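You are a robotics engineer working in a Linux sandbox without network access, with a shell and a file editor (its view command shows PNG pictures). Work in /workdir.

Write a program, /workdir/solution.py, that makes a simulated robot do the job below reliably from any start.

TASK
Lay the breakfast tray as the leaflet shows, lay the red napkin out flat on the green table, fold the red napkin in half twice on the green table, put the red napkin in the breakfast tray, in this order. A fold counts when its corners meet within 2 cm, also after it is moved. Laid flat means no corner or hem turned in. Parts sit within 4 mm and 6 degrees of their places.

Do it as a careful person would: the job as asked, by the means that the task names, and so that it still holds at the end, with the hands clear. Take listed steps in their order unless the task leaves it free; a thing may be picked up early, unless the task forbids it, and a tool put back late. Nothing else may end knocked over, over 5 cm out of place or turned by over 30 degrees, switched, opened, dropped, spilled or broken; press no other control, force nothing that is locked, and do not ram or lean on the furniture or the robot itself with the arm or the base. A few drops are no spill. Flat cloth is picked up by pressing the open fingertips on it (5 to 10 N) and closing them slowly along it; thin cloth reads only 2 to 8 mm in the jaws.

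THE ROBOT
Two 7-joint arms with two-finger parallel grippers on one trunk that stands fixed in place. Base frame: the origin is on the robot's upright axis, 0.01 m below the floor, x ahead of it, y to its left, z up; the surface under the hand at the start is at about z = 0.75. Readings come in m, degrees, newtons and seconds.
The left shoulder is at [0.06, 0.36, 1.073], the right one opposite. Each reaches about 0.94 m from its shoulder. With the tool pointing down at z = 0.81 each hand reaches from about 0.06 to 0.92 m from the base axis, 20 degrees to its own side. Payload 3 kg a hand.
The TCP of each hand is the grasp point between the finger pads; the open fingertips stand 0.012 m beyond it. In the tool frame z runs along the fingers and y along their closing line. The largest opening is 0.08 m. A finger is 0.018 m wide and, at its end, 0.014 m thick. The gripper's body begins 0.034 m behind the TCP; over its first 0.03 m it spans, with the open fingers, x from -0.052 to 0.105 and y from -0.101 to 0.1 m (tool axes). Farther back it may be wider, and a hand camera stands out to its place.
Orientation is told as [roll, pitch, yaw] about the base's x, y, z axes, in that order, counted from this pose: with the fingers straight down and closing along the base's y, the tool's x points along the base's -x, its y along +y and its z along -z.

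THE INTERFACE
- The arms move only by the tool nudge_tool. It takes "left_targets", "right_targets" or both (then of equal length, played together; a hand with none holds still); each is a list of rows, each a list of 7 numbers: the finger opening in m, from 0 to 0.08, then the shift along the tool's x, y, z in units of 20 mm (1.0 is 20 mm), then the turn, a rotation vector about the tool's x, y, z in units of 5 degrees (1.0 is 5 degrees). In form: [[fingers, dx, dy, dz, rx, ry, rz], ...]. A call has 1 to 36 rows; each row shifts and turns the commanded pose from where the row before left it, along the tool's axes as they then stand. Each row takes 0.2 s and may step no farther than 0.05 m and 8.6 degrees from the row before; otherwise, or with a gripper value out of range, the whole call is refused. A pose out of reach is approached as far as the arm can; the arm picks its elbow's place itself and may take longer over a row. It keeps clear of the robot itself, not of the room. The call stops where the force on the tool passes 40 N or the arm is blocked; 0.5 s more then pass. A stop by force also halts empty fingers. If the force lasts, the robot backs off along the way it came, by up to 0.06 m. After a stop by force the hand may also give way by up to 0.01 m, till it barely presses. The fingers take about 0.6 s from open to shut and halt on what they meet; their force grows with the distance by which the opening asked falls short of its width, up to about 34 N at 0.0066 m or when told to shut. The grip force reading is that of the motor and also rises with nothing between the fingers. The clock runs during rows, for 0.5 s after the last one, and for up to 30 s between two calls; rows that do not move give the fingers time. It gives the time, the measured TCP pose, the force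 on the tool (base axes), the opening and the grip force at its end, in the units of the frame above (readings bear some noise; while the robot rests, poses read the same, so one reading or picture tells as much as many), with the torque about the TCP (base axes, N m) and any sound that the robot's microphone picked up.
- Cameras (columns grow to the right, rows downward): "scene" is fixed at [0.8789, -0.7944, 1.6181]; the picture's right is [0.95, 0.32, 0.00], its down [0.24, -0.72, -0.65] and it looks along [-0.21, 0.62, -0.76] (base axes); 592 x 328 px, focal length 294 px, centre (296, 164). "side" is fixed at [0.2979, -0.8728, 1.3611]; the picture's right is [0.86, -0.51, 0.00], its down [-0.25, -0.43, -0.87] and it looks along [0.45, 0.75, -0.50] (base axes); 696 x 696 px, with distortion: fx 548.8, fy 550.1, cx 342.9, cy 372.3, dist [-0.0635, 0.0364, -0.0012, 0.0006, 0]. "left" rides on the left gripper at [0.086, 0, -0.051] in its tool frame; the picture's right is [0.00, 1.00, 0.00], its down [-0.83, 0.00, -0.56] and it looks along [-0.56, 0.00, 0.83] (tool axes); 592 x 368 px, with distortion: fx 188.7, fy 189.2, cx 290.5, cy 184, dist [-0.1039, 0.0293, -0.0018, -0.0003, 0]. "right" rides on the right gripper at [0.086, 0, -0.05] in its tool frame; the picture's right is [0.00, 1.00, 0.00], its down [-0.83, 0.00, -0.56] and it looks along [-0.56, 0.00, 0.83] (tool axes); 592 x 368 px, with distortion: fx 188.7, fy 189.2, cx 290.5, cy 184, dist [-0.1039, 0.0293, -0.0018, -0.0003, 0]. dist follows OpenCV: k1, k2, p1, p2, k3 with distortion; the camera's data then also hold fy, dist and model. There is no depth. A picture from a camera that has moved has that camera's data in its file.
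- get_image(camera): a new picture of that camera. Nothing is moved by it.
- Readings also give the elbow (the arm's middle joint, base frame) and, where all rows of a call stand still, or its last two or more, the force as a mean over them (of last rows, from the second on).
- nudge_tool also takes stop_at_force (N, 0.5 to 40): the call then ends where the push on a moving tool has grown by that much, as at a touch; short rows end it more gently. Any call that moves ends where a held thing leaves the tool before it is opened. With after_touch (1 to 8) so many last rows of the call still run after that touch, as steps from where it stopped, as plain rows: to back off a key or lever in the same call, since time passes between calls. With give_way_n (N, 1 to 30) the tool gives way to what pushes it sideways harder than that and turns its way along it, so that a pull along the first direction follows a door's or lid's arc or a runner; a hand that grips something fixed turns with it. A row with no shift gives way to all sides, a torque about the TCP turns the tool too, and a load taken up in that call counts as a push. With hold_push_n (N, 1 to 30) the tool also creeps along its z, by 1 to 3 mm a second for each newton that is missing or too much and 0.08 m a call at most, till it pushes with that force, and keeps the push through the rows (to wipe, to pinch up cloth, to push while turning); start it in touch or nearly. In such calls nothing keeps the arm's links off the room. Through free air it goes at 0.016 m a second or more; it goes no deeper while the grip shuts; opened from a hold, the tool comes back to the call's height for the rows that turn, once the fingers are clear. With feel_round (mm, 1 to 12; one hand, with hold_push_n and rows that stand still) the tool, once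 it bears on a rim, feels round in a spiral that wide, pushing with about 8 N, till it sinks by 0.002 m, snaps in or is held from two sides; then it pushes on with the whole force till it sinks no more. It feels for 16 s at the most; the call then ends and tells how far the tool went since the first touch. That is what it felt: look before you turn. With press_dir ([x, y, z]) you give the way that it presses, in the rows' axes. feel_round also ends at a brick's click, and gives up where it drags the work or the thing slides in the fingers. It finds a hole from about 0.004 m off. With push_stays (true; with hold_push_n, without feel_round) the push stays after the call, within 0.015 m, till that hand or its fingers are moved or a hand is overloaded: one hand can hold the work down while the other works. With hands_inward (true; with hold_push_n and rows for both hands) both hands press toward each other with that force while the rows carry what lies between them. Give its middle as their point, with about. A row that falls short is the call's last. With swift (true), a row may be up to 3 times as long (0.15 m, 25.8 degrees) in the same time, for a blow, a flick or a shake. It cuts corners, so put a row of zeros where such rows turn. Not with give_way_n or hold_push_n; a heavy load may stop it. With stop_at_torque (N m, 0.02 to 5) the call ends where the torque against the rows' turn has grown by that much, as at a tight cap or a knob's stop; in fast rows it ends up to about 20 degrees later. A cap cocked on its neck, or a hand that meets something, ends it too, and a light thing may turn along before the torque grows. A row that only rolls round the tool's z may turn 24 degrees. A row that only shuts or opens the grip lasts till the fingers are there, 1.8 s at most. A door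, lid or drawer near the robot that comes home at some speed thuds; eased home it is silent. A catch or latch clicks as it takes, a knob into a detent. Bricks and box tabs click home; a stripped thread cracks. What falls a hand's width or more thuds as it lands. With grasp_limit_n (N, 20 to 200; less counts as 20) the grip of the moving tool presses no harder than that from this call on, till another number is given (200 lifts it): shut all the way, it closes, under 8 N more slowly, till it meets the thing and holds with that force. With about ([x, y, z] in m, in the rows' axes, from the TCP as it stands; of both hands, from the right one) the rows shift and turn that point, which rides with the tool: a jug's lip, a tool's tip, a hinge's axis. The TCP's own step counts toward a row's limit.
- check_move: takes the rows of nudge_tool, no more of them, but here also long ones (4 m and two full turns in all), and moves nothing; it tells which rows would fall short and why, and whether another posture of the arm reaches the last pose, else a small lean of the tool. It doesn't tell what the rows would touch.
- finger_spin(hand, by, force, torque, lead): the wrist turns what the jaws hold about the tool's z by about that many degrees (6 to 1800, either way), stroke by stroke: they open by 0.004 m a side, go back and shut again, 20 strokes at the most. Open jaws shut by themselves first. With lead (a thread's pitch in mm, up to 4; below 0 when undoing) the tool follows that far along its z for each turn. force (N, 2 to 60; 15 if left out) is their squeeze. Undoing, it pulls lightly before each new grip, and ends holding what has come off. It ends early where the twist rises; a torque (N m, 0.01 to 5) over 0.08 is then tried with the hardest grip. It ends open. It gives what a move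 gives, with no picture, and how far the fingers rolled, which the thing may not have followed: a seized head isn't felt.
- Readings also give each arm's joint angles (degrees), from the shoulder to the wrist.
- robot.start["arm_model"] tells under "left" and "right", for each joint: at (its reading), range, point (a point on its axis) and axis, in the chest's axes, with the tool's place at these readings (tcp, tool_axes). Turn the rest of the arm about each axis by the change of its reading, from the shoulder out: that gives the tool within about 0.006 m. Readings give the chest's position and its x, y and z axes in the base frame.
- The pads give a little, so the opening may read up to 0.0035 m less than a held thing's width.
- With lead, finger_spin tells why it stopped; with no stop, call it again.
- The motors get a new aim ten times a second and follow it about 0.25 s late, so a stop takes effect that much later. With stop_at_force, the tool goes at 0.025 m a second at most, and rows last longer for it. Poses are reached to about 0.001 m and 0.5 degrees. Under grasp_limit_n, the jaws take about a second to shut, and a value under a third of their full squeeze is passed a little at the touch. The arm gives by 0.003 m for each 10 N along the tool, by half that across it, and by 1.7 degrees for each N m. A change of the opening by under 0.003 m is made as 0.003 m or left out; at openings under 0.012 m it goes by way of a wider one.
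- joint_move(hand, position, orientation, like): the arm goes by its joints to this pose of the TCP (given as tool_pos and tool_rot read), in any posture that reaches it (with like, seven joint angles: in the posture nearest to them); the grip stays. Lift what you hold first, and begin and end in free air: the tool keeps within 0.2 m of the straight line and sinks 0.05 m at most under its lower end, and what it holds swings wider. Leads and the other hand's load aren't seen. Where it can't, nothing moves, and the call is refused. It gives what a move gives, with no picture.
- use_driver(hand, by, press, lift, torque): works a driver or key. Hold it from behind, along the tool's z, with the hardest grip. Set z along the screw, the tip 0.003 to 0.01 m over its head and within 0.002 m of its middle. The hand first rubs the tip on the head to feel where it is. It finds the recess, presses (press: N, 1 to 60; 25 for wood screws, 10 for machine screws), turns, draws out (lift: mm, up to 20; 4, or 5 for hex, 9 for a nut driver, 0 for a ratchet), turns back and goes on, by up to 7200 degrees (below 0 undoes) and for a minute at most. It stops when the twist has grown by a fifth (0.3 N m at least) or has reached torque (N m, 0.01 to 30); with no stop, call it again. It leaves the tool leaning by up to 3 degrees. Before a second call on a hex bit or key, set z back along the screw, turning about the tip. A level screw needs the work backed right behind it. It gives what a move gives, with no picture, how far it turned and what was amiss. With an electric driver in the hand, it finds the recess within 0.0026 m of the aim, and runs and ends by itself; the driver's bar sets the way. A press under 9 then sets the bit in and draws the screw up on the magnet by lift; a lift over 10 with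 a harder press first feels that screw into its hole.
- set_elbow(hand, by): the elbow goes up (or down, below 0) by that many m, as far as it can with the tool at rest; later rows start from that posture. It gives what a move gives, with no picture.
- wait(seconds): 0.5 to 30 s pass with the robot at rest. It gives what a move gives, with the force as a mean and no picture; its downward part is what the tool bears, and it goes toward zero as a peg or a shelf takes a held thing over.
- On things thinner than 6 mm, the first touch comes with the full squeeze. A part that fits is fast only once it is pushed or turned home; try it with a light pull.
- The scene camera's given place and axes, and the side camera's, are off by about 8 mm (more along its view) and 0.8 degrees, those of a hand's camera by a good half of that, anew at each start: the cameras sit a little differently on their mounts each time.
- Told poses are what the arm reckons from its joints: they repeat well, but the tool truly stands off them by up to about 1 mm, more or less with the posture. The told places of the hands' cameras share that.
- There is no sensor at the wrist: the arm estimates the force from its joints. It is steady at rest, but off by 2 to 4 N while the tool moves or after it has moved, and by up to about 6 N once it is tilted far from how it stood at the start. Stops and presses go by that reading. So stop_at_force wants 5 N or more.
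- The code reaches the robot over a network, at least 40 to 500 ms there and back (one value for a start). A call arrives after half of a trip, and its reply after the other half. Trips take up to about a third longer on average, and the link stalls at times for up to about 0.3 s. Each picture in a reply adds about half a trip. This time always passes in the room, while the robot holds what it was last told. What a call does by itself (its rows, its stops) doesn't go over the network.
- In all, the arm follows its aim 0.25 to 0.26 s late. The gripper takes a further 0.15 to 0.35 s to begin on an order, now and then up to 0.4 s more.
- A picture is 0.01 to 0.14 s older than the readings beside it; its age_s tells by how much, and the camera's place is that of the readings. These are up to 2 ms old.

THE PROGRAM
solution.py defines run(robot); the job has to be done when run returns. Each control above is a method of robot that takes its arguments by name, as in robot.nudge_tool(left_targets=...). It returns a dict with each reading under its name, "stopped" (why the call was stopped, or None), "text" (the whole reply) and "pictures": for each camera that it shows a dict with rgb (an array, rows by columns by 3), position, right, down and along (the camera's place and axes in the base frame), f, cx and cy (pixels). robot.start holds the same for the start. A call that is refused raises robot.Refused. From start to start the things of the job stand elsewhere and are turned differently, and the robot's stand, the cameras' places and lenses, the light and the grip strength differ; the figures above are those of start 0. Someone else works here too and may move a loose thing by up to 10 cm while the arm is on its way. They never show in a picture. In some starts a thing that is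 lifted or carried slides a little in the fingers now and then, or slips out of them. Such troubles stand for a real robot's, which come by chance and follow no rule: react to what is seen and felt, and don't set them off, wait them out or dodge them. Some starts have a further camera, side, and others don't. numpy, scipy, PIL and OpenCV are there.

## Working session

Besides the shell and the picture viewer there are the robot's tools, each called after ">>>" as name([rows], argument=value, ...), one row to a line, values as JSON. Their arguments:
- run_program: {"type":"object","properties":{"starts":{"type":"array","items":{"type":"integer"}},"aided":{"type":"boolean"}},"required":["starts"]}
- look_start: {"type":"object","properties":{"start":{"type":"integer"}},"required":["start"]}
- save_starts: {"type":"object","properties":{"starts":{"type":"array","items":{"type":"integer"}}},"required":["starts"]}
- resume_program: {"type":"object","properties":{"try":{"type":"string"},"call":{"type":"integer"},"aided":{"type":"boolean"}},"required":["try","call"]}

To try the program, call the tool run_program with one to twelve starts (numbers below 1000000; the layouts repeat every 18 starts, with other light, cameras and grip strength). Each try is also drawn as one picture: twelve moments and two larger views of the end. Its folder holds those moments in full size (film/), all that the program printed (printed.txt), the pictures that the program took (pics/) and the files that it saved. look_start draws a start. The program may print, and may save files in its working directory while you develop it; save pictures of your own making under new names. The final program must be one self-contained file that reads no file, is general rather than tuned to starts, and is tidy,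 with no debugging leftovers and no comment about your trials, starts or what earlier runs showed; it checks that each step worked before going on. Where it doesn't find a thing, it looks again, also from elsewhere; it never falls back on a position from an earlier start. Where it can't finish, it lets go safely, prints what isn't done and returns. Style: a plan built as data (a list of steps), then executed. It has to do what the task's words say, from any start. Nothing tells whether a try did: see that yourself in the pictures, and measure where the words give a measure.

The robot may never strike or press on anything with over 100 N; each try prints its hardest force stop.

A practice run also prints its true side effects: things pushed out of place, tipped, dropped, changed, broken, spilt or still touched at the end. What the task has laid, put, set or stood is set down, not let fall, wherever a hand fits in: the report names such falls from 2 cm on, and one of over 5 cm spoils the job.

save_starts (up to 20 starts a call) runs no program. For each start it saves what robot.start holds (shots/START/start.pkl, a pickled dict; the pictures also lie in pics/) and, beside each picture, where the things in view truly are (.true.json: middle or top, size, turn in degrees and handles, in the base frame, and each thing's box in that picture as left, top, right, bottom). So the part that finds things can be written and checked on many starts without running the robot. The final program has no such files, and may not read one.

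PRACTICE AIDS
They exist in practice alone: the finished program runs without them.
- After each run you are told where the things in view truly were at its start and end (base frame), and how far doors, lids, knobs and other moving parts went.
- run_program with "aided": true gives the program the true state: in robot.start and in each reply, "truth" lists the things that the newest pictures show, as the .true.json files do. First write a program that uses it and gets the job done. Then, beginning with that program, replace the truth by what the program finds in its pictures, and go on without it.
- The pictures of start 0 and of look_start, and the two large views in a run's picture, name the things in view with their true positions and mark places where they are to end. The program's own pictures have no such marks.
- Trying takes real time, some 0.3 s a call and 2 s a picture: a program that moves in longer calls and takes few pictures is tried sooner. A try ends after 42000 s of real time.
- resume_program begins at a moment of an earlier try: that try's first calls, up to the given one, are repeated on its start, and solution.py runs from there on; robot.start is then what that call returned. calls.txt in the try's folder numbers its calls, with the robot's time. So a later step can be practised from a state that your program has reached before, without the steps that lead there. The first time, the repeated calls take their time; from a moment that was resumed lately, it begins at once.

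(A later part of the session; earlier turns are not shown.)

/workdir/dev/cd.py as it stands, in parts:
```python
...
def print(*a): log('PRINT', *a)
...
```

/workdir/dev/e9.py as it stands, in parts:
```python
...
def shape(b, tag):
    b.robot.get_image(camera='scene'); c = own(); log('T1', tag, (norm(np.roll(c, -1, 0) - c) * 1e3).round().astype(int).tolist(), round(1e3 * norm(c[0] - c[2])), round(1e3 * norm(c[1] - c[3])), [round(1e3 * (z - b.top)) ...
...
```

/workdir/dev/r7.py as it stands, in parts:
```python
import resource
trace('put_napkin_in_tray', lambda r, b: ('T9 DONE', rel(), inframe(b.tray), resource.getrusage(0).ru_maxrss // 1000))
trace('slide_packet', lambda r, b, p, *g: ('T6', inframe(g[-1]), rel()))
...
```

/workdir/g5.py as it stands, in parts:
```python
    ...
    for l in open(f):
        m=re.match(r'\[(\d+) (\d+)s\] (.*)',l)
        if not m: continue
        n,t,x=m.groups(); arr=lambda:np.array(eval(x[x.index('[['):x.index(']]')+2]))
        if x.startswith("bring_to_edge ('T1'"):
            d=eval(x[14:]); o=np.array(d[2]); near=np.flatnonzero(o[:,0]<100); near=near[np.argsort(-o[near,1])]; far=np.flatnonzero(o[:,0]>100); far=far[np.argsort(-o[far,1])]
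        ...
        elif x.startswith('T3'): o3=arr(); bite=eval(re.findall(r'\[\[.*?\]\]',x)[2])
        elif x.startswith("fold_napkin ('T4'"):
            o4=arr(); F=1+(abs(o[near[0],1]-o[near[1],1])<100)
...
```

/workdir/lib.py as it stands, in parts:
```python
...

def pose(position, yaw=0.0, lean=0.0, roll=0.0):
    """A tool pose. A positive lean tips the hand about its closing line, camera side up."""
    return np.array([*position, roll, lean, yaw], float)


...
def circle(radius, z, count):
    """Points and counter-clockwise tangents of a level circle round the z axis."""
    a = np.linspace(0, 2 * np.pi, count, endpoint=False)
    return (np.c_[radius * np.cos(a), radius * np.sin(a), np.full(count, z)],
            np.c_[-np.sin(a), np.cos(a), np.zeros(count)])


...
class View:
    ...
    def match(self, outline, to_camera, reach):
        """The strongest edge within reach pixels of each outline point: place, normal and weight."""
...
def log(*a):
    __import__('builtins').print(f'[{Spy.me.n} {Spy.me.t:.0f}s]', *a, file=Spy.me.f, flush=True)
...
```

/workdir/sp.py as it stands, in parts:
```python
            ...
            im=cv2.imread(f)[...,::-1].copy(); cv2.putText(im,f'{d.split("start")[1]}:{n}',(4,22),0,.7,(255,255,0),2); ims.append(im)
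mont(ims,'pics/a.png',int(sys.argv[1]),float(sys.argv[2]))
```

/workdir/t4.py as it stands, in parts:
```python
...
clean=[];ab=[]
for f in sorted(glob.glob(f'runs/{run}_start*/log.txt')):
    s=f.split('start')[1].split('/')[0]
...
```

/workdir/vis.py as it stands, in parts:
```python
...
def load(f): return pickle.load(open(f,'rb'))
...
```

```bash
cd /workdir && cat src/85_lift.py
```

```text
# ---------------------------------------------------------------- holding the napkin

# How far from its shoulder a hand works: high over the table, down on it, and there with room to spare.
HIGH_RANGE, LOW_RANGE, EASY_RANGE = (0.27, 0.88), (0.38, 0.82), (0.39, 0.78)
ARMS_APART, LEAST_SPAN = 0.018, 0.19
CLOTH_READS, ONE_LAYER_READS, STALLED_READS = (0.001, 0.02), 0.00255, 0.008
SPLAY = 0.02
PINCH_PUSH, RESTING_PUSH = 9, 5

# A pinch's pose is that of the open fingers on the cloth. As they shut, the one on the tool's
# +y or -y side may keep its place: then still is 1 or -1, else 0. It reads within a range once it holds.
Pinch = namedtuple("Pinch", "pose gap still reads", defaults=[0, CLOTH_READS])
# How cloth is laid down: how long and wide it lies, how far the hands go while it sinks, how high they end,
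# and how they are to stand about its middle when they take it next.
Drape = namedtuple("Drape", "length width run height next_stances")


def face_to_face(distance, yaw):
    """The stance of two hands that face each other, the left one with this yaw."""
    return {hand: pose(-side * distance / 2 * heading(yaw), yaw + 90 - 90 * side) for hand, side in SIDE.items()}


def side_by_side(ahead):
    """The stance of two hands that hold a hem."""
    return {hand: pose([ahead, 0.14 * side, 0]) for hand, side in SIDE.items()}


def find_lanes(bench, stance, drape, facings):
    """Places to end a lay in, each after how tight it is there for the cloth and for hands that stand like this.

    The roomiest come first; above a tightness of 1, something hardly fits.
    """
    def off(mask):
        return chart.read(-chart.depth_in(mask), ends, 1)

    def least(margin, offsets):
        """For each end, the least that the margin comes to at these offsets from it."""
        cells = np.round(offsets @ bench.table[:3, :2] / (3 * chart.cell)).astype(int)
        shape = np.zeros([2 * abs(cells).max() + 1] * 2, np.uint8)
        shape[tuple(cells.T + abs(cells).max())] = 1
        return cv2.erode(margin.astype(np.float32), shape, borderType=cv2.BORDER_REPLICATE)

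    chart = bench.chart
    bench.note_heights()
    ends = chart.point(np.moveaxis(np.indices(np.array(chart.bare.shape) // 3 + 20), 0, -1) * 3 - 30)
    on_table, off_wall = 1.5 * (bench.within_edges(ends) - 0.03), 2 * bench.before_wall(ends) - 0.02
    off_things, off_tall_things, off_leaflet = (off(bench.heights[0] > height) for height in (0.003, 0.03, 0.16))
    off_loose_things = off((bench.fixed > 0) & (chart.distance_to(bench.on_tray | bench.tall) > 0.03))
    stations = [(stance, 0, LOW_RANGE, 0.02), (stance, drape.run, HIGH_RANGE, 0.08)]
    stations += [(poses, drape.length / 2 - 0.015, EASY_RANGE, 0.01) for poses in drape.next_stances]
    lanes = []
    for facing in facings:
        lane, forward = level_frame([0, 0, 0], facing), level_frame([0, 0, 0], wrapped(facing, 0, 180))
        across = (-drape.width / 2, drape.width / 2)
        lying, swept = (placed(lane, box((0.015 - length, 0.015), across, (0, 0), 0.03))
                        for length in (drape.length, drape.run + 0.03))
        margins = [least(on_table, lying), least(off_things, lying) - 0.01, least(off_loose_things, swept) - 0.025,
                   least(off_tall_things, swept) + 0.02]
        for (poses, back, (near, far), leeway), hand in product(stations, HANDS):
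            if hand in poses:
                tool = level_frame(-back * heading(facing)) @ forward @ tool_frame(poses[hand])
                stretch = norm((ends + tool[:3, 3] - bench.arms.shoulder[hand])[..., :2])
                body = placed(tool, HAND_BODY)
                wrist = placed(level_frame(tool[:3, 3], -20 * SIDE[hand]) @ MIRROR[hand], UNDER_WRIST)
                margins += [stretch - near, 1.5 * (far - stretch), least(off_tall_things, body) + leeway,
                            least(off_leaflet, wrist) + 2 * leeway - 0.03, least(off_wall, body)]
        tightness = np.exp(-np.array(margins) / 0.015).sum(axis=0)
        tightness += 6 * (ends[..., 1] - drape.length / 2 * lane[1, 0]) ** 2
        for _ in range(3):
            end = ends.reshape(-1, 3)[tightness.argmin()]
            lane = np.r_[end[:2], drape.height, facing]
            middle = level_frame(end - (drape.length / 2 - 0.015) * heading(facing)) @ forward
            gaps = [bench.arms.gap_between({hand: carried(p, middle) for hand, p in poses.items()})
                    for poses in (stance, *drape.next_stances) if len(poses) == 2]
            lanes.append((tightness.min() + np.exp((ARMS_APART - np.array(gaps)) / 0.01).sum(), lane))
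            tightness[norm(ends - end) < 0.025] = np.inf
    return sorted(lanes, key=lambda option: option[0])


def ways_to_lay(bench, stance, drape, facings):
    """Lanes with their drapes, the best first. A long run is worth some tightness: it opens curled corners."""
    drapes = [(cost, drape._replace(run=drape.length + more)) for cost, more in ((0, 0.13), (0.5, 0.08), (1.5, 0.03))]
    options = [(tightness + cost, lane, drape) for cost, drape in drapes
               for tightness, lane in find_lanes(bench, stance, drape, facings)]
    return [option[1:] for option in sorted(options, key=lambda option: option[0])]


def behind(place, back, height):
    return np.r_[place[:2] - back * heading(place[3])[:2], height, place[3:]]


def descent(lane, drape):
    """The places that the hands pass as they lay cloth down in this lane."""
    return [behind(lane, drape.run, drape.length + 0.025), behind(lane, drape.run - 0.01, drape.length + 0.003),
            behind(lane, drape.length - 0.03, drape.length - 0.04), behind(lane, 0.02, drape.height + 0.005), lane]


class Lift:
    """Pinches that are led as one. A place tells where their middle is: [x, y, height, heading]."""

    def __init__(self, bench, pinches, facing):
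        self.bench, self.arms, self.pinches = bench, bench.arms, pinches
        poses = {hand: p + np.r_[still * gap / 2 * heading(p[5] + 90), 0, 0, 0]
                 for hand, (p, gap, still, _) in pinches.items()}
        middle = np.mean([p[:3] for p in poses.values()], axis=0)
        self.place = np.r_[middle - UP * bench.top, facing]
        self.offsets = {hand: carried(p, inverse(level_frame(middle, facing))) for hand, p in poses.items()}
        self.way_in = {hand: [raised(pinch.pose, 0.1), pinch.pose] for hand, pinch in pinches.items()}

    def stance(self):
        """The hands' poses about their middle when they stand side by side."""
        about_turn = level_frame([0, 0, 0], self.place[3] - wrapped(self.place[3], 0, 180))
        return {hand: carried(p, about_turn) for hand, p in self.offsets.items()}

    def poses(self, place):
        motion = level_frame(place[:3] + UP * self.bench.top, place[3])
        poses = {hand: carried(p, motion) for hand, p in self.offsets.items()}
        return {hand: self.bench.reaching(hand, p[:3], p[5]) for hand, p in poses.items()}

    def paths(self, *places):
        stops = [self.place, *places]
        passed = [self.poses(place) for a, b in zip(stops, stops[1:])
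                  for place in np.linspace(a, b, int(max(norm((b - a)[:3]) / 0.1, abs(b - a)[3] / 12)) + 2)[1:]]
        return {hand: [poses[hand] for poses in passed] for hand in self.offsets}

    def lead(self, *places, speed=0.12, **options):
        self.arms.move(self.paths(*places), speed, **options)
        self.place = places[-1]

    def fits(self, *places):
        """Whether the hands have room and the arms keep clear of each other on the way through these places."""
        paths = self.paths(*places)
        passed = [dict(zip(paths, poses)) for poses in zip(*paths.values())]
        return (all(self.bench.room(hand, p) > -0.008 for poses in passed for hand, p in poses.items())
                and all(len(poses) == 1 or self.arms.gap_between(poses) > ARMS_APART for poses in passed))

    def can_pass(self, *places):
        """Whether the robot, too, finds that way possible from the posture that it has now."""
        return self.fits(*places) and self.arms.can_follow({hand: self.way_in[hand] + path
                                                            for hand, path in self.paths(*places).items()})

    def touch_down(self):
        self.arms.follow({hand: [at_height(self.arms.aim[hand], self.bench.top + FINGERTIP + 0.005)]
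                          for hand in self.pinches}, 0.025, stop_at_force=7)

    def get_ready(self, posture):
        """High above the table, turn the hands as the pinches need them and park an idle one.

        Close to its shoulder, an arm presses steadily only with the elbow out.
        """
        bench, arms = self.bench, self.arms
        arms.move({hand: [bench.reaching(hand, arms.aim[hand][:3], self.pinches[hand].pose[5])
                          if hand in self.pinches else bench.parked(hand)] for hand in HANDS})
        for hand, pinch in self.pinches.items():
            arms.set_elbow(hand, posture if norm(arms.outward(hand, pinch.pose)) > 0.42 else ELBOW_OUT)

    def approach(self):
        """Set the open fingertips on the cloth."""
        self.arms.gap.update({hand: pinch.gap for hand, pinch in self.pinches.items()})
        self.bench.travel({hand: raised(pinch.pose, 0.04) for hand, pinch in self.pinches.items()})
        self.touch_down()

    def bear_down(self):
        self.slide_fingers({hand: pinch.gap for hand, pinch in self.pinches.items()}, 1, 6, hold_push_n=RESTING_PUSH)

    def press_and_slide(self, motions):
        """Set the fingertips on the cloth and take it along as each hand goes through its level motions."""
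        arms = self.arms
        self.approach()
        self.bear_down()
        arms.follow({hand: [carried(arms.aim[hand], motion) for motion in way] for hand, way in motions.items()},
                    0.035, hold_push_n=RESTING_PUSH)
        self.rise()

    def slide_fingers(self, gaps, rows, pause, **options):
        """Bring the pressing fingertips to these openings; those that are to keep their place do so."""
        slides = {hand: pinch.still * (self.arms.gap[hand] - gaps[hand]) / 2 for hand, pinch in self.pinches.items()}
        self.arms.jaws(gaps, rows, pause, slides, **options)

    def close(self):
        """Shut the pressing fingers gently; where they stall on a blunt ridge, squeeze it flat."""
        arms, shut = self.arms, dict.fromkeys(self.pinches, 0.0)
        self.slide_fingers(shut, 12, 7, hold_push_n=PINCH_PUSH, grasp_limit_n=SQUEEZE)
        stalled = {hand: 0.0 for hand in self.pinches if arms.opening(hand) > STALLED_READS}
        for squeeze in (200, SQUEEZE) if stalled else ():
            arms.jaws(stalled, 1, 5, grasp_limit_n=squeeze)
        self.rise(0.008, 0.02)

    def nip(self):
        """Shut the fingers just clear of the table, so that they take all layers alike by their edges."""
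        self.bear_down()
        self.rise(0.0025, 0.02)
        self.arms.jaws(dict.fromkeys(self.pinches, 0.0), 12, grasp_limit_n=SQUEEZE)
        self.rise(0.008, 0.02)

    def take(self, closing=close):
        """Press the open fingertips on the cloth, close them slowly along it and make sure that they hold it."""
        bench = self.bench
        earlier, bench.tried = bench.tried, bench.tried + [pinch.pose for pinch in self.pinches.values()]
        self.approach()
        closing(self)
        self.way_in = {hand: [] for hand in self.pinches}
        missed = [pinch.pose for hand, pinch in self.pinches.items()
                  if not pinch.reads[0] < self.arms.opening(hand) < pinch.reads[1]]
        if missed:
            bench.tried = earlier + missed
            self.unpinch()
            self.rise()
            raise Setback("the fingers did not catch the napkin")

    def check(self):
        if min(self.arms.opening(hand) for hand in self.pinches) < CLOTH_READS[0]:
            raise Setback("the napkin slipped from the fingers")

    def shake(self, stroke):
        arms = self.arms
        arms.move({hand: [arms.aim[hand] + np.r_[stroke, 0, 0, 0], arms.aim[hand]] * 2 for hand in self.pinches},
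                  0.74, swift=True)
        arms.rest(0.7)
        arms.aim.update({hand: arms.measured(hand) for hand in self.pinches})

    def span(self):
        return norm((self.offsets["left"] - self.offsets["right"])[:2])

    def set_apart(self, span):
        for p in self.offsets.values():
            p[:2] = 0, np.sign(p[1]) * span / 2

    def stretch(self):
        """Move the hands apart till the cloth between them is taut, then ease it a little."""
        least = self.span()
        self.set_apart(max(least, 0.4))
        self.arms.follow(self.paths(self.place), 0.008, stop_at_force=5)
        self.set_apart(max(least, norm((self.arms.measured("left") - self.arms.measured("right"))[:3]) - 0.012))
        self.lead(self.place)

    def lay(self, lane, drape, speed):
        """Let the hanging hem graze the table, then sink while going ahead, so that the cloth trails out flat."""
        start, *onward = descent(lane, drape)
        self.bench.napkin = at_height(behind(lane, drape.length / 2, 0)[:3], self.bench.top)
        self.lead(start, speed=0.2)
        self.arms.rest(1.5)
        self.lead(*onward, speed=speed)

    def unpinch(self):
        """Loosen the fingers, then open them while they press, which smooths their pleat out."""
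        self.touch_down()
        self.arms.jaws(dict.fromkeys(self.pinches, 0.012), 2)
        self.slide_fingers({hand: pinch.gap for hand, pinch in self.pinches.items()}, 10, 5, hold_push_n=RESTING_PUSH)

    def let_go_of_hem(self):
        """Land moving back and inward, which splays the drooping corners; then open, and draw the slack out."""
        spare = min(self.arms.gap_between(self.poses(self.place)) - ARMS_APART, self.span() - LEAST_SPAN)
        self.set_apart(self.span() - np.clip(spare, 0, 2 * SPLAY))
        self.lead(behind(self.place, SPLAY, FINGERTIP + 0.01), speed=0.05)
        self.unpinch()
        lane = level_frame([0, 0, 0], self.place[3])
        pulls = {hand: placed(lane, [2 * SPLAY, np.sign(p[1]) * SPLAY, 0]) for hand, p in self.offsets.items()}
        self.arms.follow({hand: [self.arms.aim[hand] + np.r_[pull, 0, 0, 0]] for hand, pull in pulls.items()}, 0.03,
                         hold_push_n=RESTING_PUSH)

    def push_over(self):
        """Open the fingers and lay the ridge that stood between them over to the front."""
        self.arms.jaws(dict.fromkeys(self.pinches, 0.03), 3)
        self.arms.follow(self.paths(behind(self.place, -0.04, 0.03)), 0.06)
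        self.rise()

    def rise(self, height=0.06, speed=0.08):
        self.arms.follow({hand: [raised(self.arms.aim[hand], height)] for hand in self.pinches}, speed)
```

```bash
cd /workdir && ls runs/146_start100 | head -30; ls runs/146_start100/pics | tail -8; ls runs/146_start100/film; cat dev/debug.py | head -120; cat dev/cd.py
```

```text
calls.txt
data.pkl
film
film.png
log.txt
pics
printed.txt
solution.py
top_0226.png
top_0229.png
top_0247.png
top_0274.png
top_0277.png
top_0297.png
top_0309.png
top_0337.png
top_0349.png
top_0371.png
top_0382.png
top_0394.png
top_0416.png
top_0429.png
top_0441.png
top_0463.png
top_0475.png
top_0478.png
top_0490.png
top_0502.png
top_0513.png
top_0525.png
740_right.json
740_right.png
750_right.json
750_right.png
764_right.json
764_right.png
773_right.json
773_right.png
00_0s.png
01_49s.png
02_98s.png
03_162s.png
04_241s.png
05_385s.png
06_535s.png
07_826s.png
08_970s.png
09_1134s.png
10_1403s.png
11_1585s.png

# ======== development only ========
import pickle, time, traceback
np.set_printoptions(precision=4, suppress=True, linewidth=200)
TRUE = dict(zip(PARTS, ['blue juice glass', 'white egg cup', 'small honey jar', 'salt shaker', 'white egg']))
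JOINTS = []
class Spy:
    me = None
    def __init__(s, robot):
        s.r = robot; s.start = robot.start; s.Refused = robot.Refused; s.n = 0; s.t = 0; s.truth = {}; Spy.me = s; s.last = None; s.pics = {}; s.f = open('log.txt', 'w'); s.t0 = time.time()
    def __getattr__(s, name):
        def call(**kw):
            r = getattr(s.r, name)(**kw); s.n += 1
            if 'time_s' in r: s.t = r['time_s']; s.last = r; JOINTS.append((s.n, {k: r[k] for k in r if k.endswith(('angles', 'elbow', 'tool_pos', 'tool_rot', '_force', 'gap'))}))
            for t in r.get('truth') or []: s.truth[t['name'] + ('_top' if 'top' in t else '')] = t
            ex = [l for l in r['text'].split('\n') if not l.startswith(('left_', 'right_', 'chest', 'time_s', 'left joints', 'right joints', 'taken', 'stops so far', 'hardest press')) and 'as much as was asked' not in l]
            if ex and name != 'check_move': log('  !', name, str(ex)[:260])
            if name == 'check_move': s.checked = r['text']
            if name == 'get_image':
                c = kw['camera']; s.pics[s.n] = dict({k: v for k, v in r['pictures'][c].items() if k != 'rgb'}, cam=c, truth=dict(s.truth), read={k: v for k, v in (s.last or {}).items() if k not in ('text', 'truth', 'pictures')})
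            return r
        return call
def log(*a):
    __import__('builtins').print(f'[{Spy.me.n} {Spy.me.t:.0f}s]', *a, file=Spy.me.f, flush=True)
def true_frame(part):
    t = Spy.me.truth.get(TRUE[part])
    return None if t is None else level_frame(t['centre'], t['yaw'] - 90, t['tilt'])
def fr(f): return None if f is None else f'{(f[:3, 3] * 1e3).round(1)} tilt {angle_between(f[:3, 2], UP):.1f}@{bearing(f[:, 2]):.0f}'
def trace(name, after=None, before=None, owner=None):
    fn = getattr(owner, name) if owner else globals()[name]
    def w(*a, **k):
        if before: log(name, '>', before(*a, **k))
        try: r = fn(*a, **k)
        except Setback as e:
            if not getattr(e, 'seen', 0): log('SETBACK in', name, e); e.seen = 1
            raise
        if after: log(name, after(r, *a, **k))
        return r
    setattr(owner, name, w) if owner else globals().__setitem__(name, w)
def true_held(b, hand, part):
    t = true_frame(part)
    return None if t is None else inverse(tool_frame(b.arms.measured(hand))) @ t
trace('locate', lambda r, b, p: (p.name, [q.name[:5] for q in b.parts], fr(b.parts[p]), fr(true_frame(p))))
trace('uncover', lambda r, b, p: p.name)
trace('make_room', lambda r, b, p: p.name)
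trace('plan_transfer', lambda r, b, p, g: r and (r.hand, round(float(r.cost), 1), r.take.round(3).tolist(), r.give.round(3).tolist(), 'direct' if r.goal is g else 'relay'))
trace('pick_up', lambda r, b, h, p, t: (fr(r), fr(true_held(b, h, p)), b.arms.opening(h)))
trace('check_hold', lambda r, b, h, p, held, v: ('same' if r is held else 'SLID ' + fr(r), fr(true_held(b, h, p)), b.arms.opening(h)))
trace('touch', lambda r, a, h, g, *x: (r, ((a.measured(h) - g)[:3] * 1e3).round(1).tolist(), a.force(h).tolist()), owner=Arms)
trace('seen_in_seat', lambda r, b, p, pl, h: ('goal', fr(seat(b, p, pl)), 'seen', fr(r), 'true', fr(true_frame(p))))
trace('lay_part')
BENCH = []
_init = Bench.__init__
def _keep(self, robot): _init(self, robot); BENCH.append(self)
Bench.__init__ = _keep
def spied(fn):
    def run(robot):
        spy = Spy(robot)
        try: fn(spy)
        except Exception as e: type(e).__name__ == 'TimeUp' or log(traceback.format_exc()) or __import__('builtins').print(traceback.format_exc()[-200:])
        finally:
            b = BENCH[-1]
            log('END real', round(time.time() - spy.t0))
            pickle.dump(dict(joints=JOINTS, pics=spy.pics, mount={h: (m.told, m.error) for h, m in b.arms.mount.items()}, table=b.table, half=b.table_half, tray=b.tray), open('data.pkl', 'wb'))
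    return run
import os
def tp(b, x, y, z=0.0): return placed(b.table, [x, y, z])
def intab(b, p): return (placed(inverse(b.table), p) * 1e3).round().astype(int).tolist()
def own(): return np.array(Spy.me.truth['red napkin']['own_corners'])
def face(): o = own(); return '+' if np.cross(o[1] - o[0], o[2] - o[1])[2] > 0 else '-'
def nap(b):
    t = Spy.me.truth.get('red napkin')
    return t and (intab(b, t['own_corners']), t['lies_open'], round((t['top_z'] - b.top) * 1e3))
def gaps(b): return [round(b.arms.opening(h) * 1e3, 1) for h in HANDS]
def hands(b): return [(h[0], intab(b, b.arms.measured(h)[:3]), round(b.arms.opening(h) * 1e3, 1), b.arms.force(h).round().tolist()) for h in HANDS]
def snap(b, cam='scene'):
    b.robot.get_image(camera=cam); log('snap', nap(b), hands(b))
_sheet = Sheet.__init__
def _sheet2(self, b, views, *a):
    _sheet(self, b, views, *a)
    c = self.chart; im = c.rgb.astype(np.uint8).copy()
    def cell(p): return tuple(int(q) for q in np.round(c.cells(p))[::-1])
    for p in self.edge[::3]: cv2.circle(im, cell(p), 0, (255, 255, 0), -1)
    for q in self.corners: cv2.circle(im, cell(q.point), 5 + int(6 * q.squareness), (0, 255, 255), 1)
    if 'red napkin' in Spy.me.truth:
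        for p, col in zip(own(), [(255, 255, 255), (0, 0, 255), (0, 0, 0), (255, 0, 255)]): cv2.circle(im, cell(p), 3, col, -1)
    b.pic = (im, cell, Spy.me.n); save_top(b)
    q = self.quadrangle(0); log('sheet', (q.sides * 1e3).round().astype(int), round(q.stray * 1e3), nap(b))
def save_top(b):
    im = b.pic[0][15:325, 30:][::-1, ::-1].copy()
    cv2.putText(im, f'{b.pic[2]}', (44, 34), 0, 0.6, (255, 255, 255), 1)
    cv2.imwrite(f'top_{b.pic[2]:04d}.png', im[..., ::-1])
Sheet.__init__ = _sheet2
def restored(robot, src):
    b = Bench(robot); D = pickle.load(open(f'/workdir/runs/{src}/data.pkl', 'rb'))
    for h in HANDS: b.arms.mount[h].error = D['mount'][h][1]
    b.table, b.table_half, b.tray = D['table'], D['half'], D['tray']
    return b
def rel():
    if 'red napkin' not in Spy.me.truth: return None
    o = own(); return (norm(o[:, None] - o) * 1e3).round().astype(int)[np.triu_indices(4, 1)].tolist()
def inlift(l):
    if 'red napkin' not in Spy.me.truth: return None
    return (placed(inverse(level_frame([*l.place[:2], l.bench.top], l.place[3])), own()) * 1e3).round().astype(int).tolist()
def shot(b, cam):
    im = np.array(b.robot.get_image(camera=cam)['pictures'][cam]['rgb'], np.uint8)
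    im = cv2.resize(im, (500, 500))[120:420, 100:460] if cam == 'side' else im[20:320, 110:470] if cam == 'scene' else cv2.resize(im[:340, 86:494], (360, 300))
    cv2.imwrite(f'shot_{Spy.me.n:04d}.png', im[..., ::-1])
def swivel(b):
    out = []
    for h in HANDS:
        s = b.arms.shoulder[h]; d = b.arms.measured(h)[:3] - s
        out.append(int(SIDE[h] * (np.array(b.arms.state[h + '_elbow']) - s) @ heading(bearing(d) + 90) * 100))
    return out
_take = Lift.take
def _take2(l, *a, **k):
    b = l.bench; n0 = len(b.tried)
    ok = False
    try: _take(l, *a, **k); ok = True
    finally:
        for h, p in l.pinches.items():
            miss = not ok and any(q is p.pose for q in b.tried[n0:])
            log('PINCH', h[0], 'gap', p.gap, 'MISS' if miss else round(b.arms.opening(h) * 1e3, 1), intab(b, p.pose[:3])[:2], 'yaw', round(p.pose[5]), 'lean', round(p.pose[4]), 'sw', swivel(b)[h == 'right'])
            if hasattr(b, 'pic'): cv2.line(b.pic[0], *[b.pic[1](p.pose[:3] + k * p.gap / 2 * heading(p.pose[5] + 90)) for k in (1, -1)], (0, 0, 0) if miss else (255, 255, 255), 2)
        if hasattr(b, 'pic'): save_top(b)
Lift.take = _take2
trace('stretch', lambda r, l: round(l.span(), 3), owner=Lift)
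trace('lay', lambda r, l, lane, d, *a: (intab(l.bench, lane[:3])[:2], round(lane[3]), 'run%d' % round(1e3 * (d.run - d.length)), gaps(l.bench), inlift(l)), owner=Lift)
trace('let_go_of_hem', lambda r, l, *a: inlift(l), owner=Lift)
trace('push_over', lambda r, l: inlift(l), owner=Lift)
_cf = Arms.can_follow
def _cf2(a, paths):
    r = _cf(a, paths)
    if not r: log('CANNOT', getattr(Spy.me, 'checked', '')[:330].replace('\n', ' '))
    return r
Arms.can_follow = _cf2
trace('packet_frame', lambda r, b, s: ('PACKET', rel()))
trace('free_hands')
def print(*a): log('PRINT', *a)
def retrace():
    PLAN[:] = [s._replace(action=globals().get(s.action.__name__, s.action)) for s in PLAN]
def closeup(b, h, pt, yaw, z=.05):
    b.arms.gap[h] = OPEN
    b.travel({h: pose(at_height(pt, b.top + z) + .02 * heading(yaw), yaw)}, .08); shot(b, h)
class TimeUp(Exception): pass
def time_limit(seconds):
    look = globals()['look_at_napkin']
    def limited(b):
        s = look(b)
        if Spy.me.t > seconds or os.path.exists('/workdir/dev/STOP'): raise TimeUp
        return s
    globals()['look_at_napkin'] = limited
def inframe(f): return (placed(inverse(f), own()) * 1e3).round().astype(int).tolist()
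```

```bash
cd /workdir && cat > t35.py <<'E'
"""t35.py RUN starts...: last right-hand picture rectified round the open corner, with true corners"""
import sys,pickle,glob,json,numpy as np,cv2
run=sys.argv[1]; ims=[]
for st in sys.argv[2:]:
    d=f'runs/{run}_start{st}'; D=pickle.load(open(d+'/data.pkl','rb'))
    n=max(D['pics']); P=D['pics'][n]
    f=sorted(glob.glob(d+'/pics/*_right.png'),key=lambda s:int(s.split('/')[-1].split('_')[0]))[-1]
    im=cv2.imread(f); o=np.array(P['truth']['red napkin']['own_corners'])
    R=np.array([P['right'],P['down'],P['along']]); K=np.array([[P['f'],0,P['cx']],[0,P.get('fy',P['f']),P['cy']],[0,0,1]])
    uv=cv2.projectPoints((o-P['position'])@R.T,np.zeros(3),np.zeros(3),K,np.array(P['dist'],float))[0][:,0]
    c=uv.mean(0).astype(int); s=5; r=45
    crop=cv2.resize(im[max(c[1]-r,0):c[1]+r,c[0]-r:c[0]+r],None,fx=s,fy=s,interpolation=cv2.INTER_CUBIC)
    for p,col in zip(uv,[(255,255,255),(255,0,0),(0,0,0),(0,255,255)]): cv2.circle(crop,tuple(((p-[c[0]-r,max(c[1]-r,0)]+.5)*s).astype(int)),3,col,-1)
    cv2.putText(crop,st,(5,20),0,.7,(255,255,255),2); ims.append(cv2.copyMakeBorder(crop,0,2*r*s-crop.shape[0],0,2*r*s-crop.shape[1],0))
    if st==sys.argv[2]: print(P['truth']['red napkin'])
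while len(ims)%3: ims.append(ims[0]*0)
cv2.imwrite('pics/a.png',np.vstack([np.hstack(ims[i:i+3]) for i in range(0,len(ims),3)]))
E
python t35.py 146 100 110 112 114 115 117 122 123 125
```

```text
{'name': 'red napkin', 'centre': [0.375, -0.466, 0.749], 'corners': [[0.292, -0.368, 0.761], [0.287, -0.554, 0.747], [0.47, -0.554, 0.763], [0.472, -0.375, 0.754]], 'top_z': 0.769, 'own_corners': [[0.292, -0.368, 0.761], [0.31, -0.402, 0.75], [0.284, -0.389, 0.749], [0.299, -0.373, 0.759]], 'lies_open': 0.26}
```

View /workdir/pics/a.png

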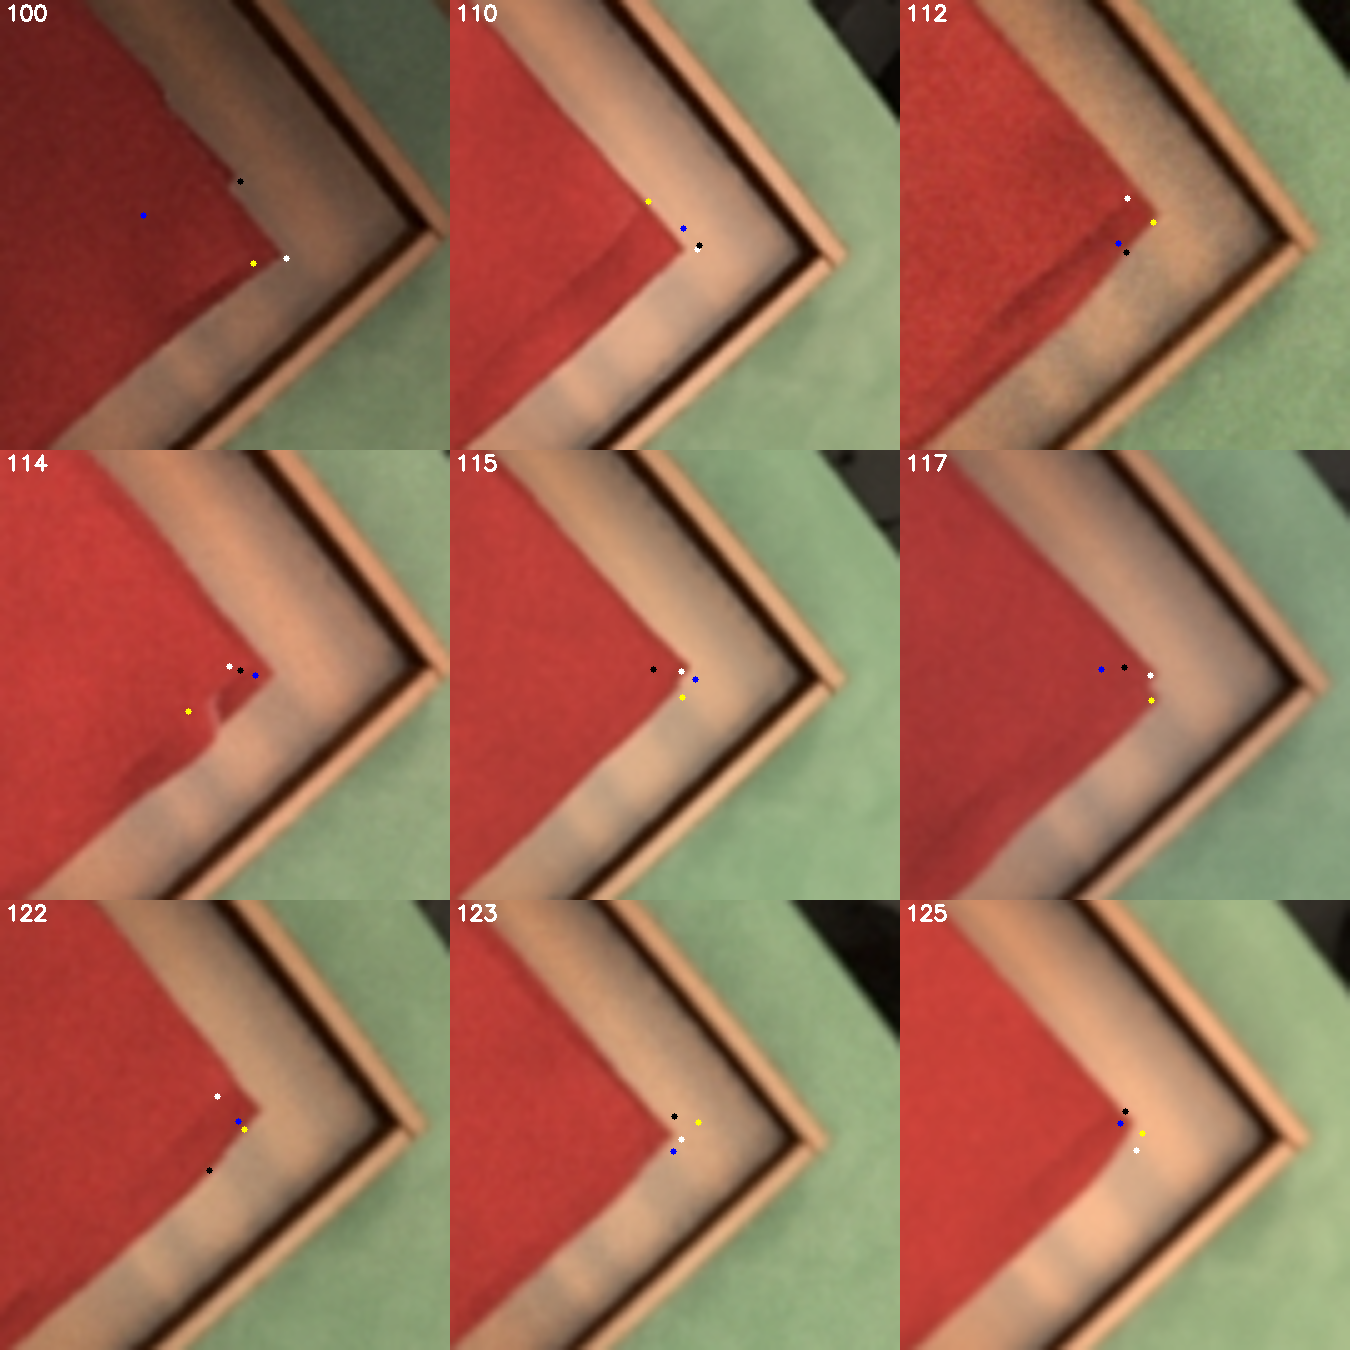

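```bash
cd /workdir && cat > g6.py <<'E'
"""g6.py RUN: per cycle and corner: layer, and (inward x, inward y, z) against the fitted outline at each stage"""
import re,glob,sys,numpy as np
for run in sys.argv[1:]:
  for f in sorted(glob.glob(f'runs/{run}_start*/log.txt')):
    st=f.split('start')[1].split('/')[0]; S=[]
    def flush():
        if len(S)>1: print(st,' | '.join(S))
        S.clear()
    for l in open(f):
        m=re.match(r'\[(\d+) (\d+)s\] (.*)',l)
        if not m: continue
        n,t,x=m.groups(); arr=lambda:np.array(eval(x[x.index('[['):x.index(']]')+2]))
        Z=lambda o:' '.join('%2d'%z for z in o[:,2])
        if "('FLAT'" in x:
            flush(); o=arr(); S.append(n+(' + ' if np.cross(o[1]-o[0],o[2]-o[1])[2]>0 else ' - ')+Z(o))
        elif x.startswith("bring_to_edge ('T1'"):
            o=np.array(eval(x[14:])[2]); near=np.flatnonzero(o[:,0]<100); near=near[np.argsort(-o[near,1])]; t1='near%d%d '%tuple(near[:2])+Z(o)
        elif x.startswith("fold_napkin ('T4'"): S.append(t1+' > '+Z(arr()))
        elif "'T9 DONE'" in x: S.append('tray '+Z(arr()-[0,0,5]))
    flush()
E
python g6.py 142 146
```

```text
101 857 +  5 11  5 18 | near12  6  6 -4 18 >  2  1 15 13 | near01 -1 -5 16 13 >  8 11  3  3 | tray  8 10  5  4
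103 1585 +  3 11  0 17 | near30 -7 11  0 16 >  8 10  0  1
106 645 -  3  0  3  0 | near03 -9  0  3 -16 >  1  0  2 14 | near10 -10 -11  1 14 >  4 12  0  5
90 571 -  1  3  1  1 | near32  1  3 -9 -13 >  1  2  6  4
90 1034 +  2  2  9 14 | near23  2  2 -17  7 >  2  2 20  1 | near12  1 -6 16  1 >  1  9  9  1 | tray  2  8  8  2
91 693 -  1  9  1 15 | near32  1 10 -12 16 >  1  8  8  6
93 421 +  1 10  2 16 | near30 -6 10  1  5 >  6  4  1  1 | near32  5  3 -13 -11 >  1  1  8  9 | tray  3  2  8  8
95 538 +  5 17  1  4 | near30  2 16  1 -1 >  4  5  1  1 | near32  3  3 -13 -2 >  3  2  9  5 | tray  4  4  9  7
98 646 +  0  1  0 12 | near30 -13  1  0  9 >  3  2  0  0 | near23  3  2 -11 -11 >  2  1 11 11
98 891 +  0  0  0 12 | near12  0 -10 -6 12 >  0  1 13 10 | near10 -16 -1 10  9 >  5  4  2  2 | tray  8  5  3  2
100 571 +  1  1  2 10 | near01  1 -3  2 10 >  8 21  2  7 | near03  1 21  3  0 >  5  5  1  6 | tray 17  6  5 15
110 403 +  0  4  0 15 | near01 -12  3  0 15 > 15  5  0 13 | near30  5  7  0  5 >  3  1  0  4 | tray  6  2  1  5
112 425 +  2  0  4 10 | near12  3 -6 -2 10 >  1  3 11 11 | near01 -11 -10  6 10 >  4  5  3  5
112 699 +  0  0  0 13 | near12  0 -6 -13 13 >  0 20  7  9 | near01 -16 11  8 10 >  7  5  4  4
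112 916 +  0  0  0  8 | near12  0 -4 -10  8 >  0  7  4  8 | near01 -18 -5  4  8 > 19  5  3  5 | tray 20  5  4  7
114 407 -  1  0  0  0 | near32  1  0 -9 -19 >  0  0  1 11 | near03 -11  0  1 17 > 12  0  1  2 | tray 14  1  2  3
115 470 +  4  1  1 11 | near30 -6  1  1  7 > 12  1  1  1 | near23 12  1 -7 -8 >  2  1  4  8 | tray  3  2  7  9
117 454 +  1  1  1 13 | near23  1  1 -9  7 >  1  1  2  1 | near21  1 -6  1  1 >  1  6  5  1 | tray  2  7  6  2
120 1558 -  1  1  1  1 | near32  1  1 -15 -10 >  1  1  7 13 | near03 -15  1  7  2 > 14  1  2  2
120 2122 +  4  3  1 10 | near23  5  3 -14 -4 >  5  3 18  2 | near21  5 -3 16  2 >  1  6  1  1
122 479 +  3  7  3  1 | near12  3  1  1  1 >  2  1  2  1 | near01 -6 -6  2  1 >  5  6  2  1 | tray  6  8  3  2
123 394 +  2  0  0  7 | near30 -8  0  0  1 >  7  0  0  1 | near23  6  0 -6 -4 >  2  0  4  4
123 1010 -  0  0  2  0 | near10 -17 -12  2  0 > 11 18  1  0 | near21  9  7 -10  0 >  1  2 11  0 | tray  5  6 10  1
125 428 -  1  1  1  1 | near10 -10 -10  1  1 >  4  9  1  1 | near21  4  3 -11  1 >  3  4  9  1 | tray  5  5 13  2
```

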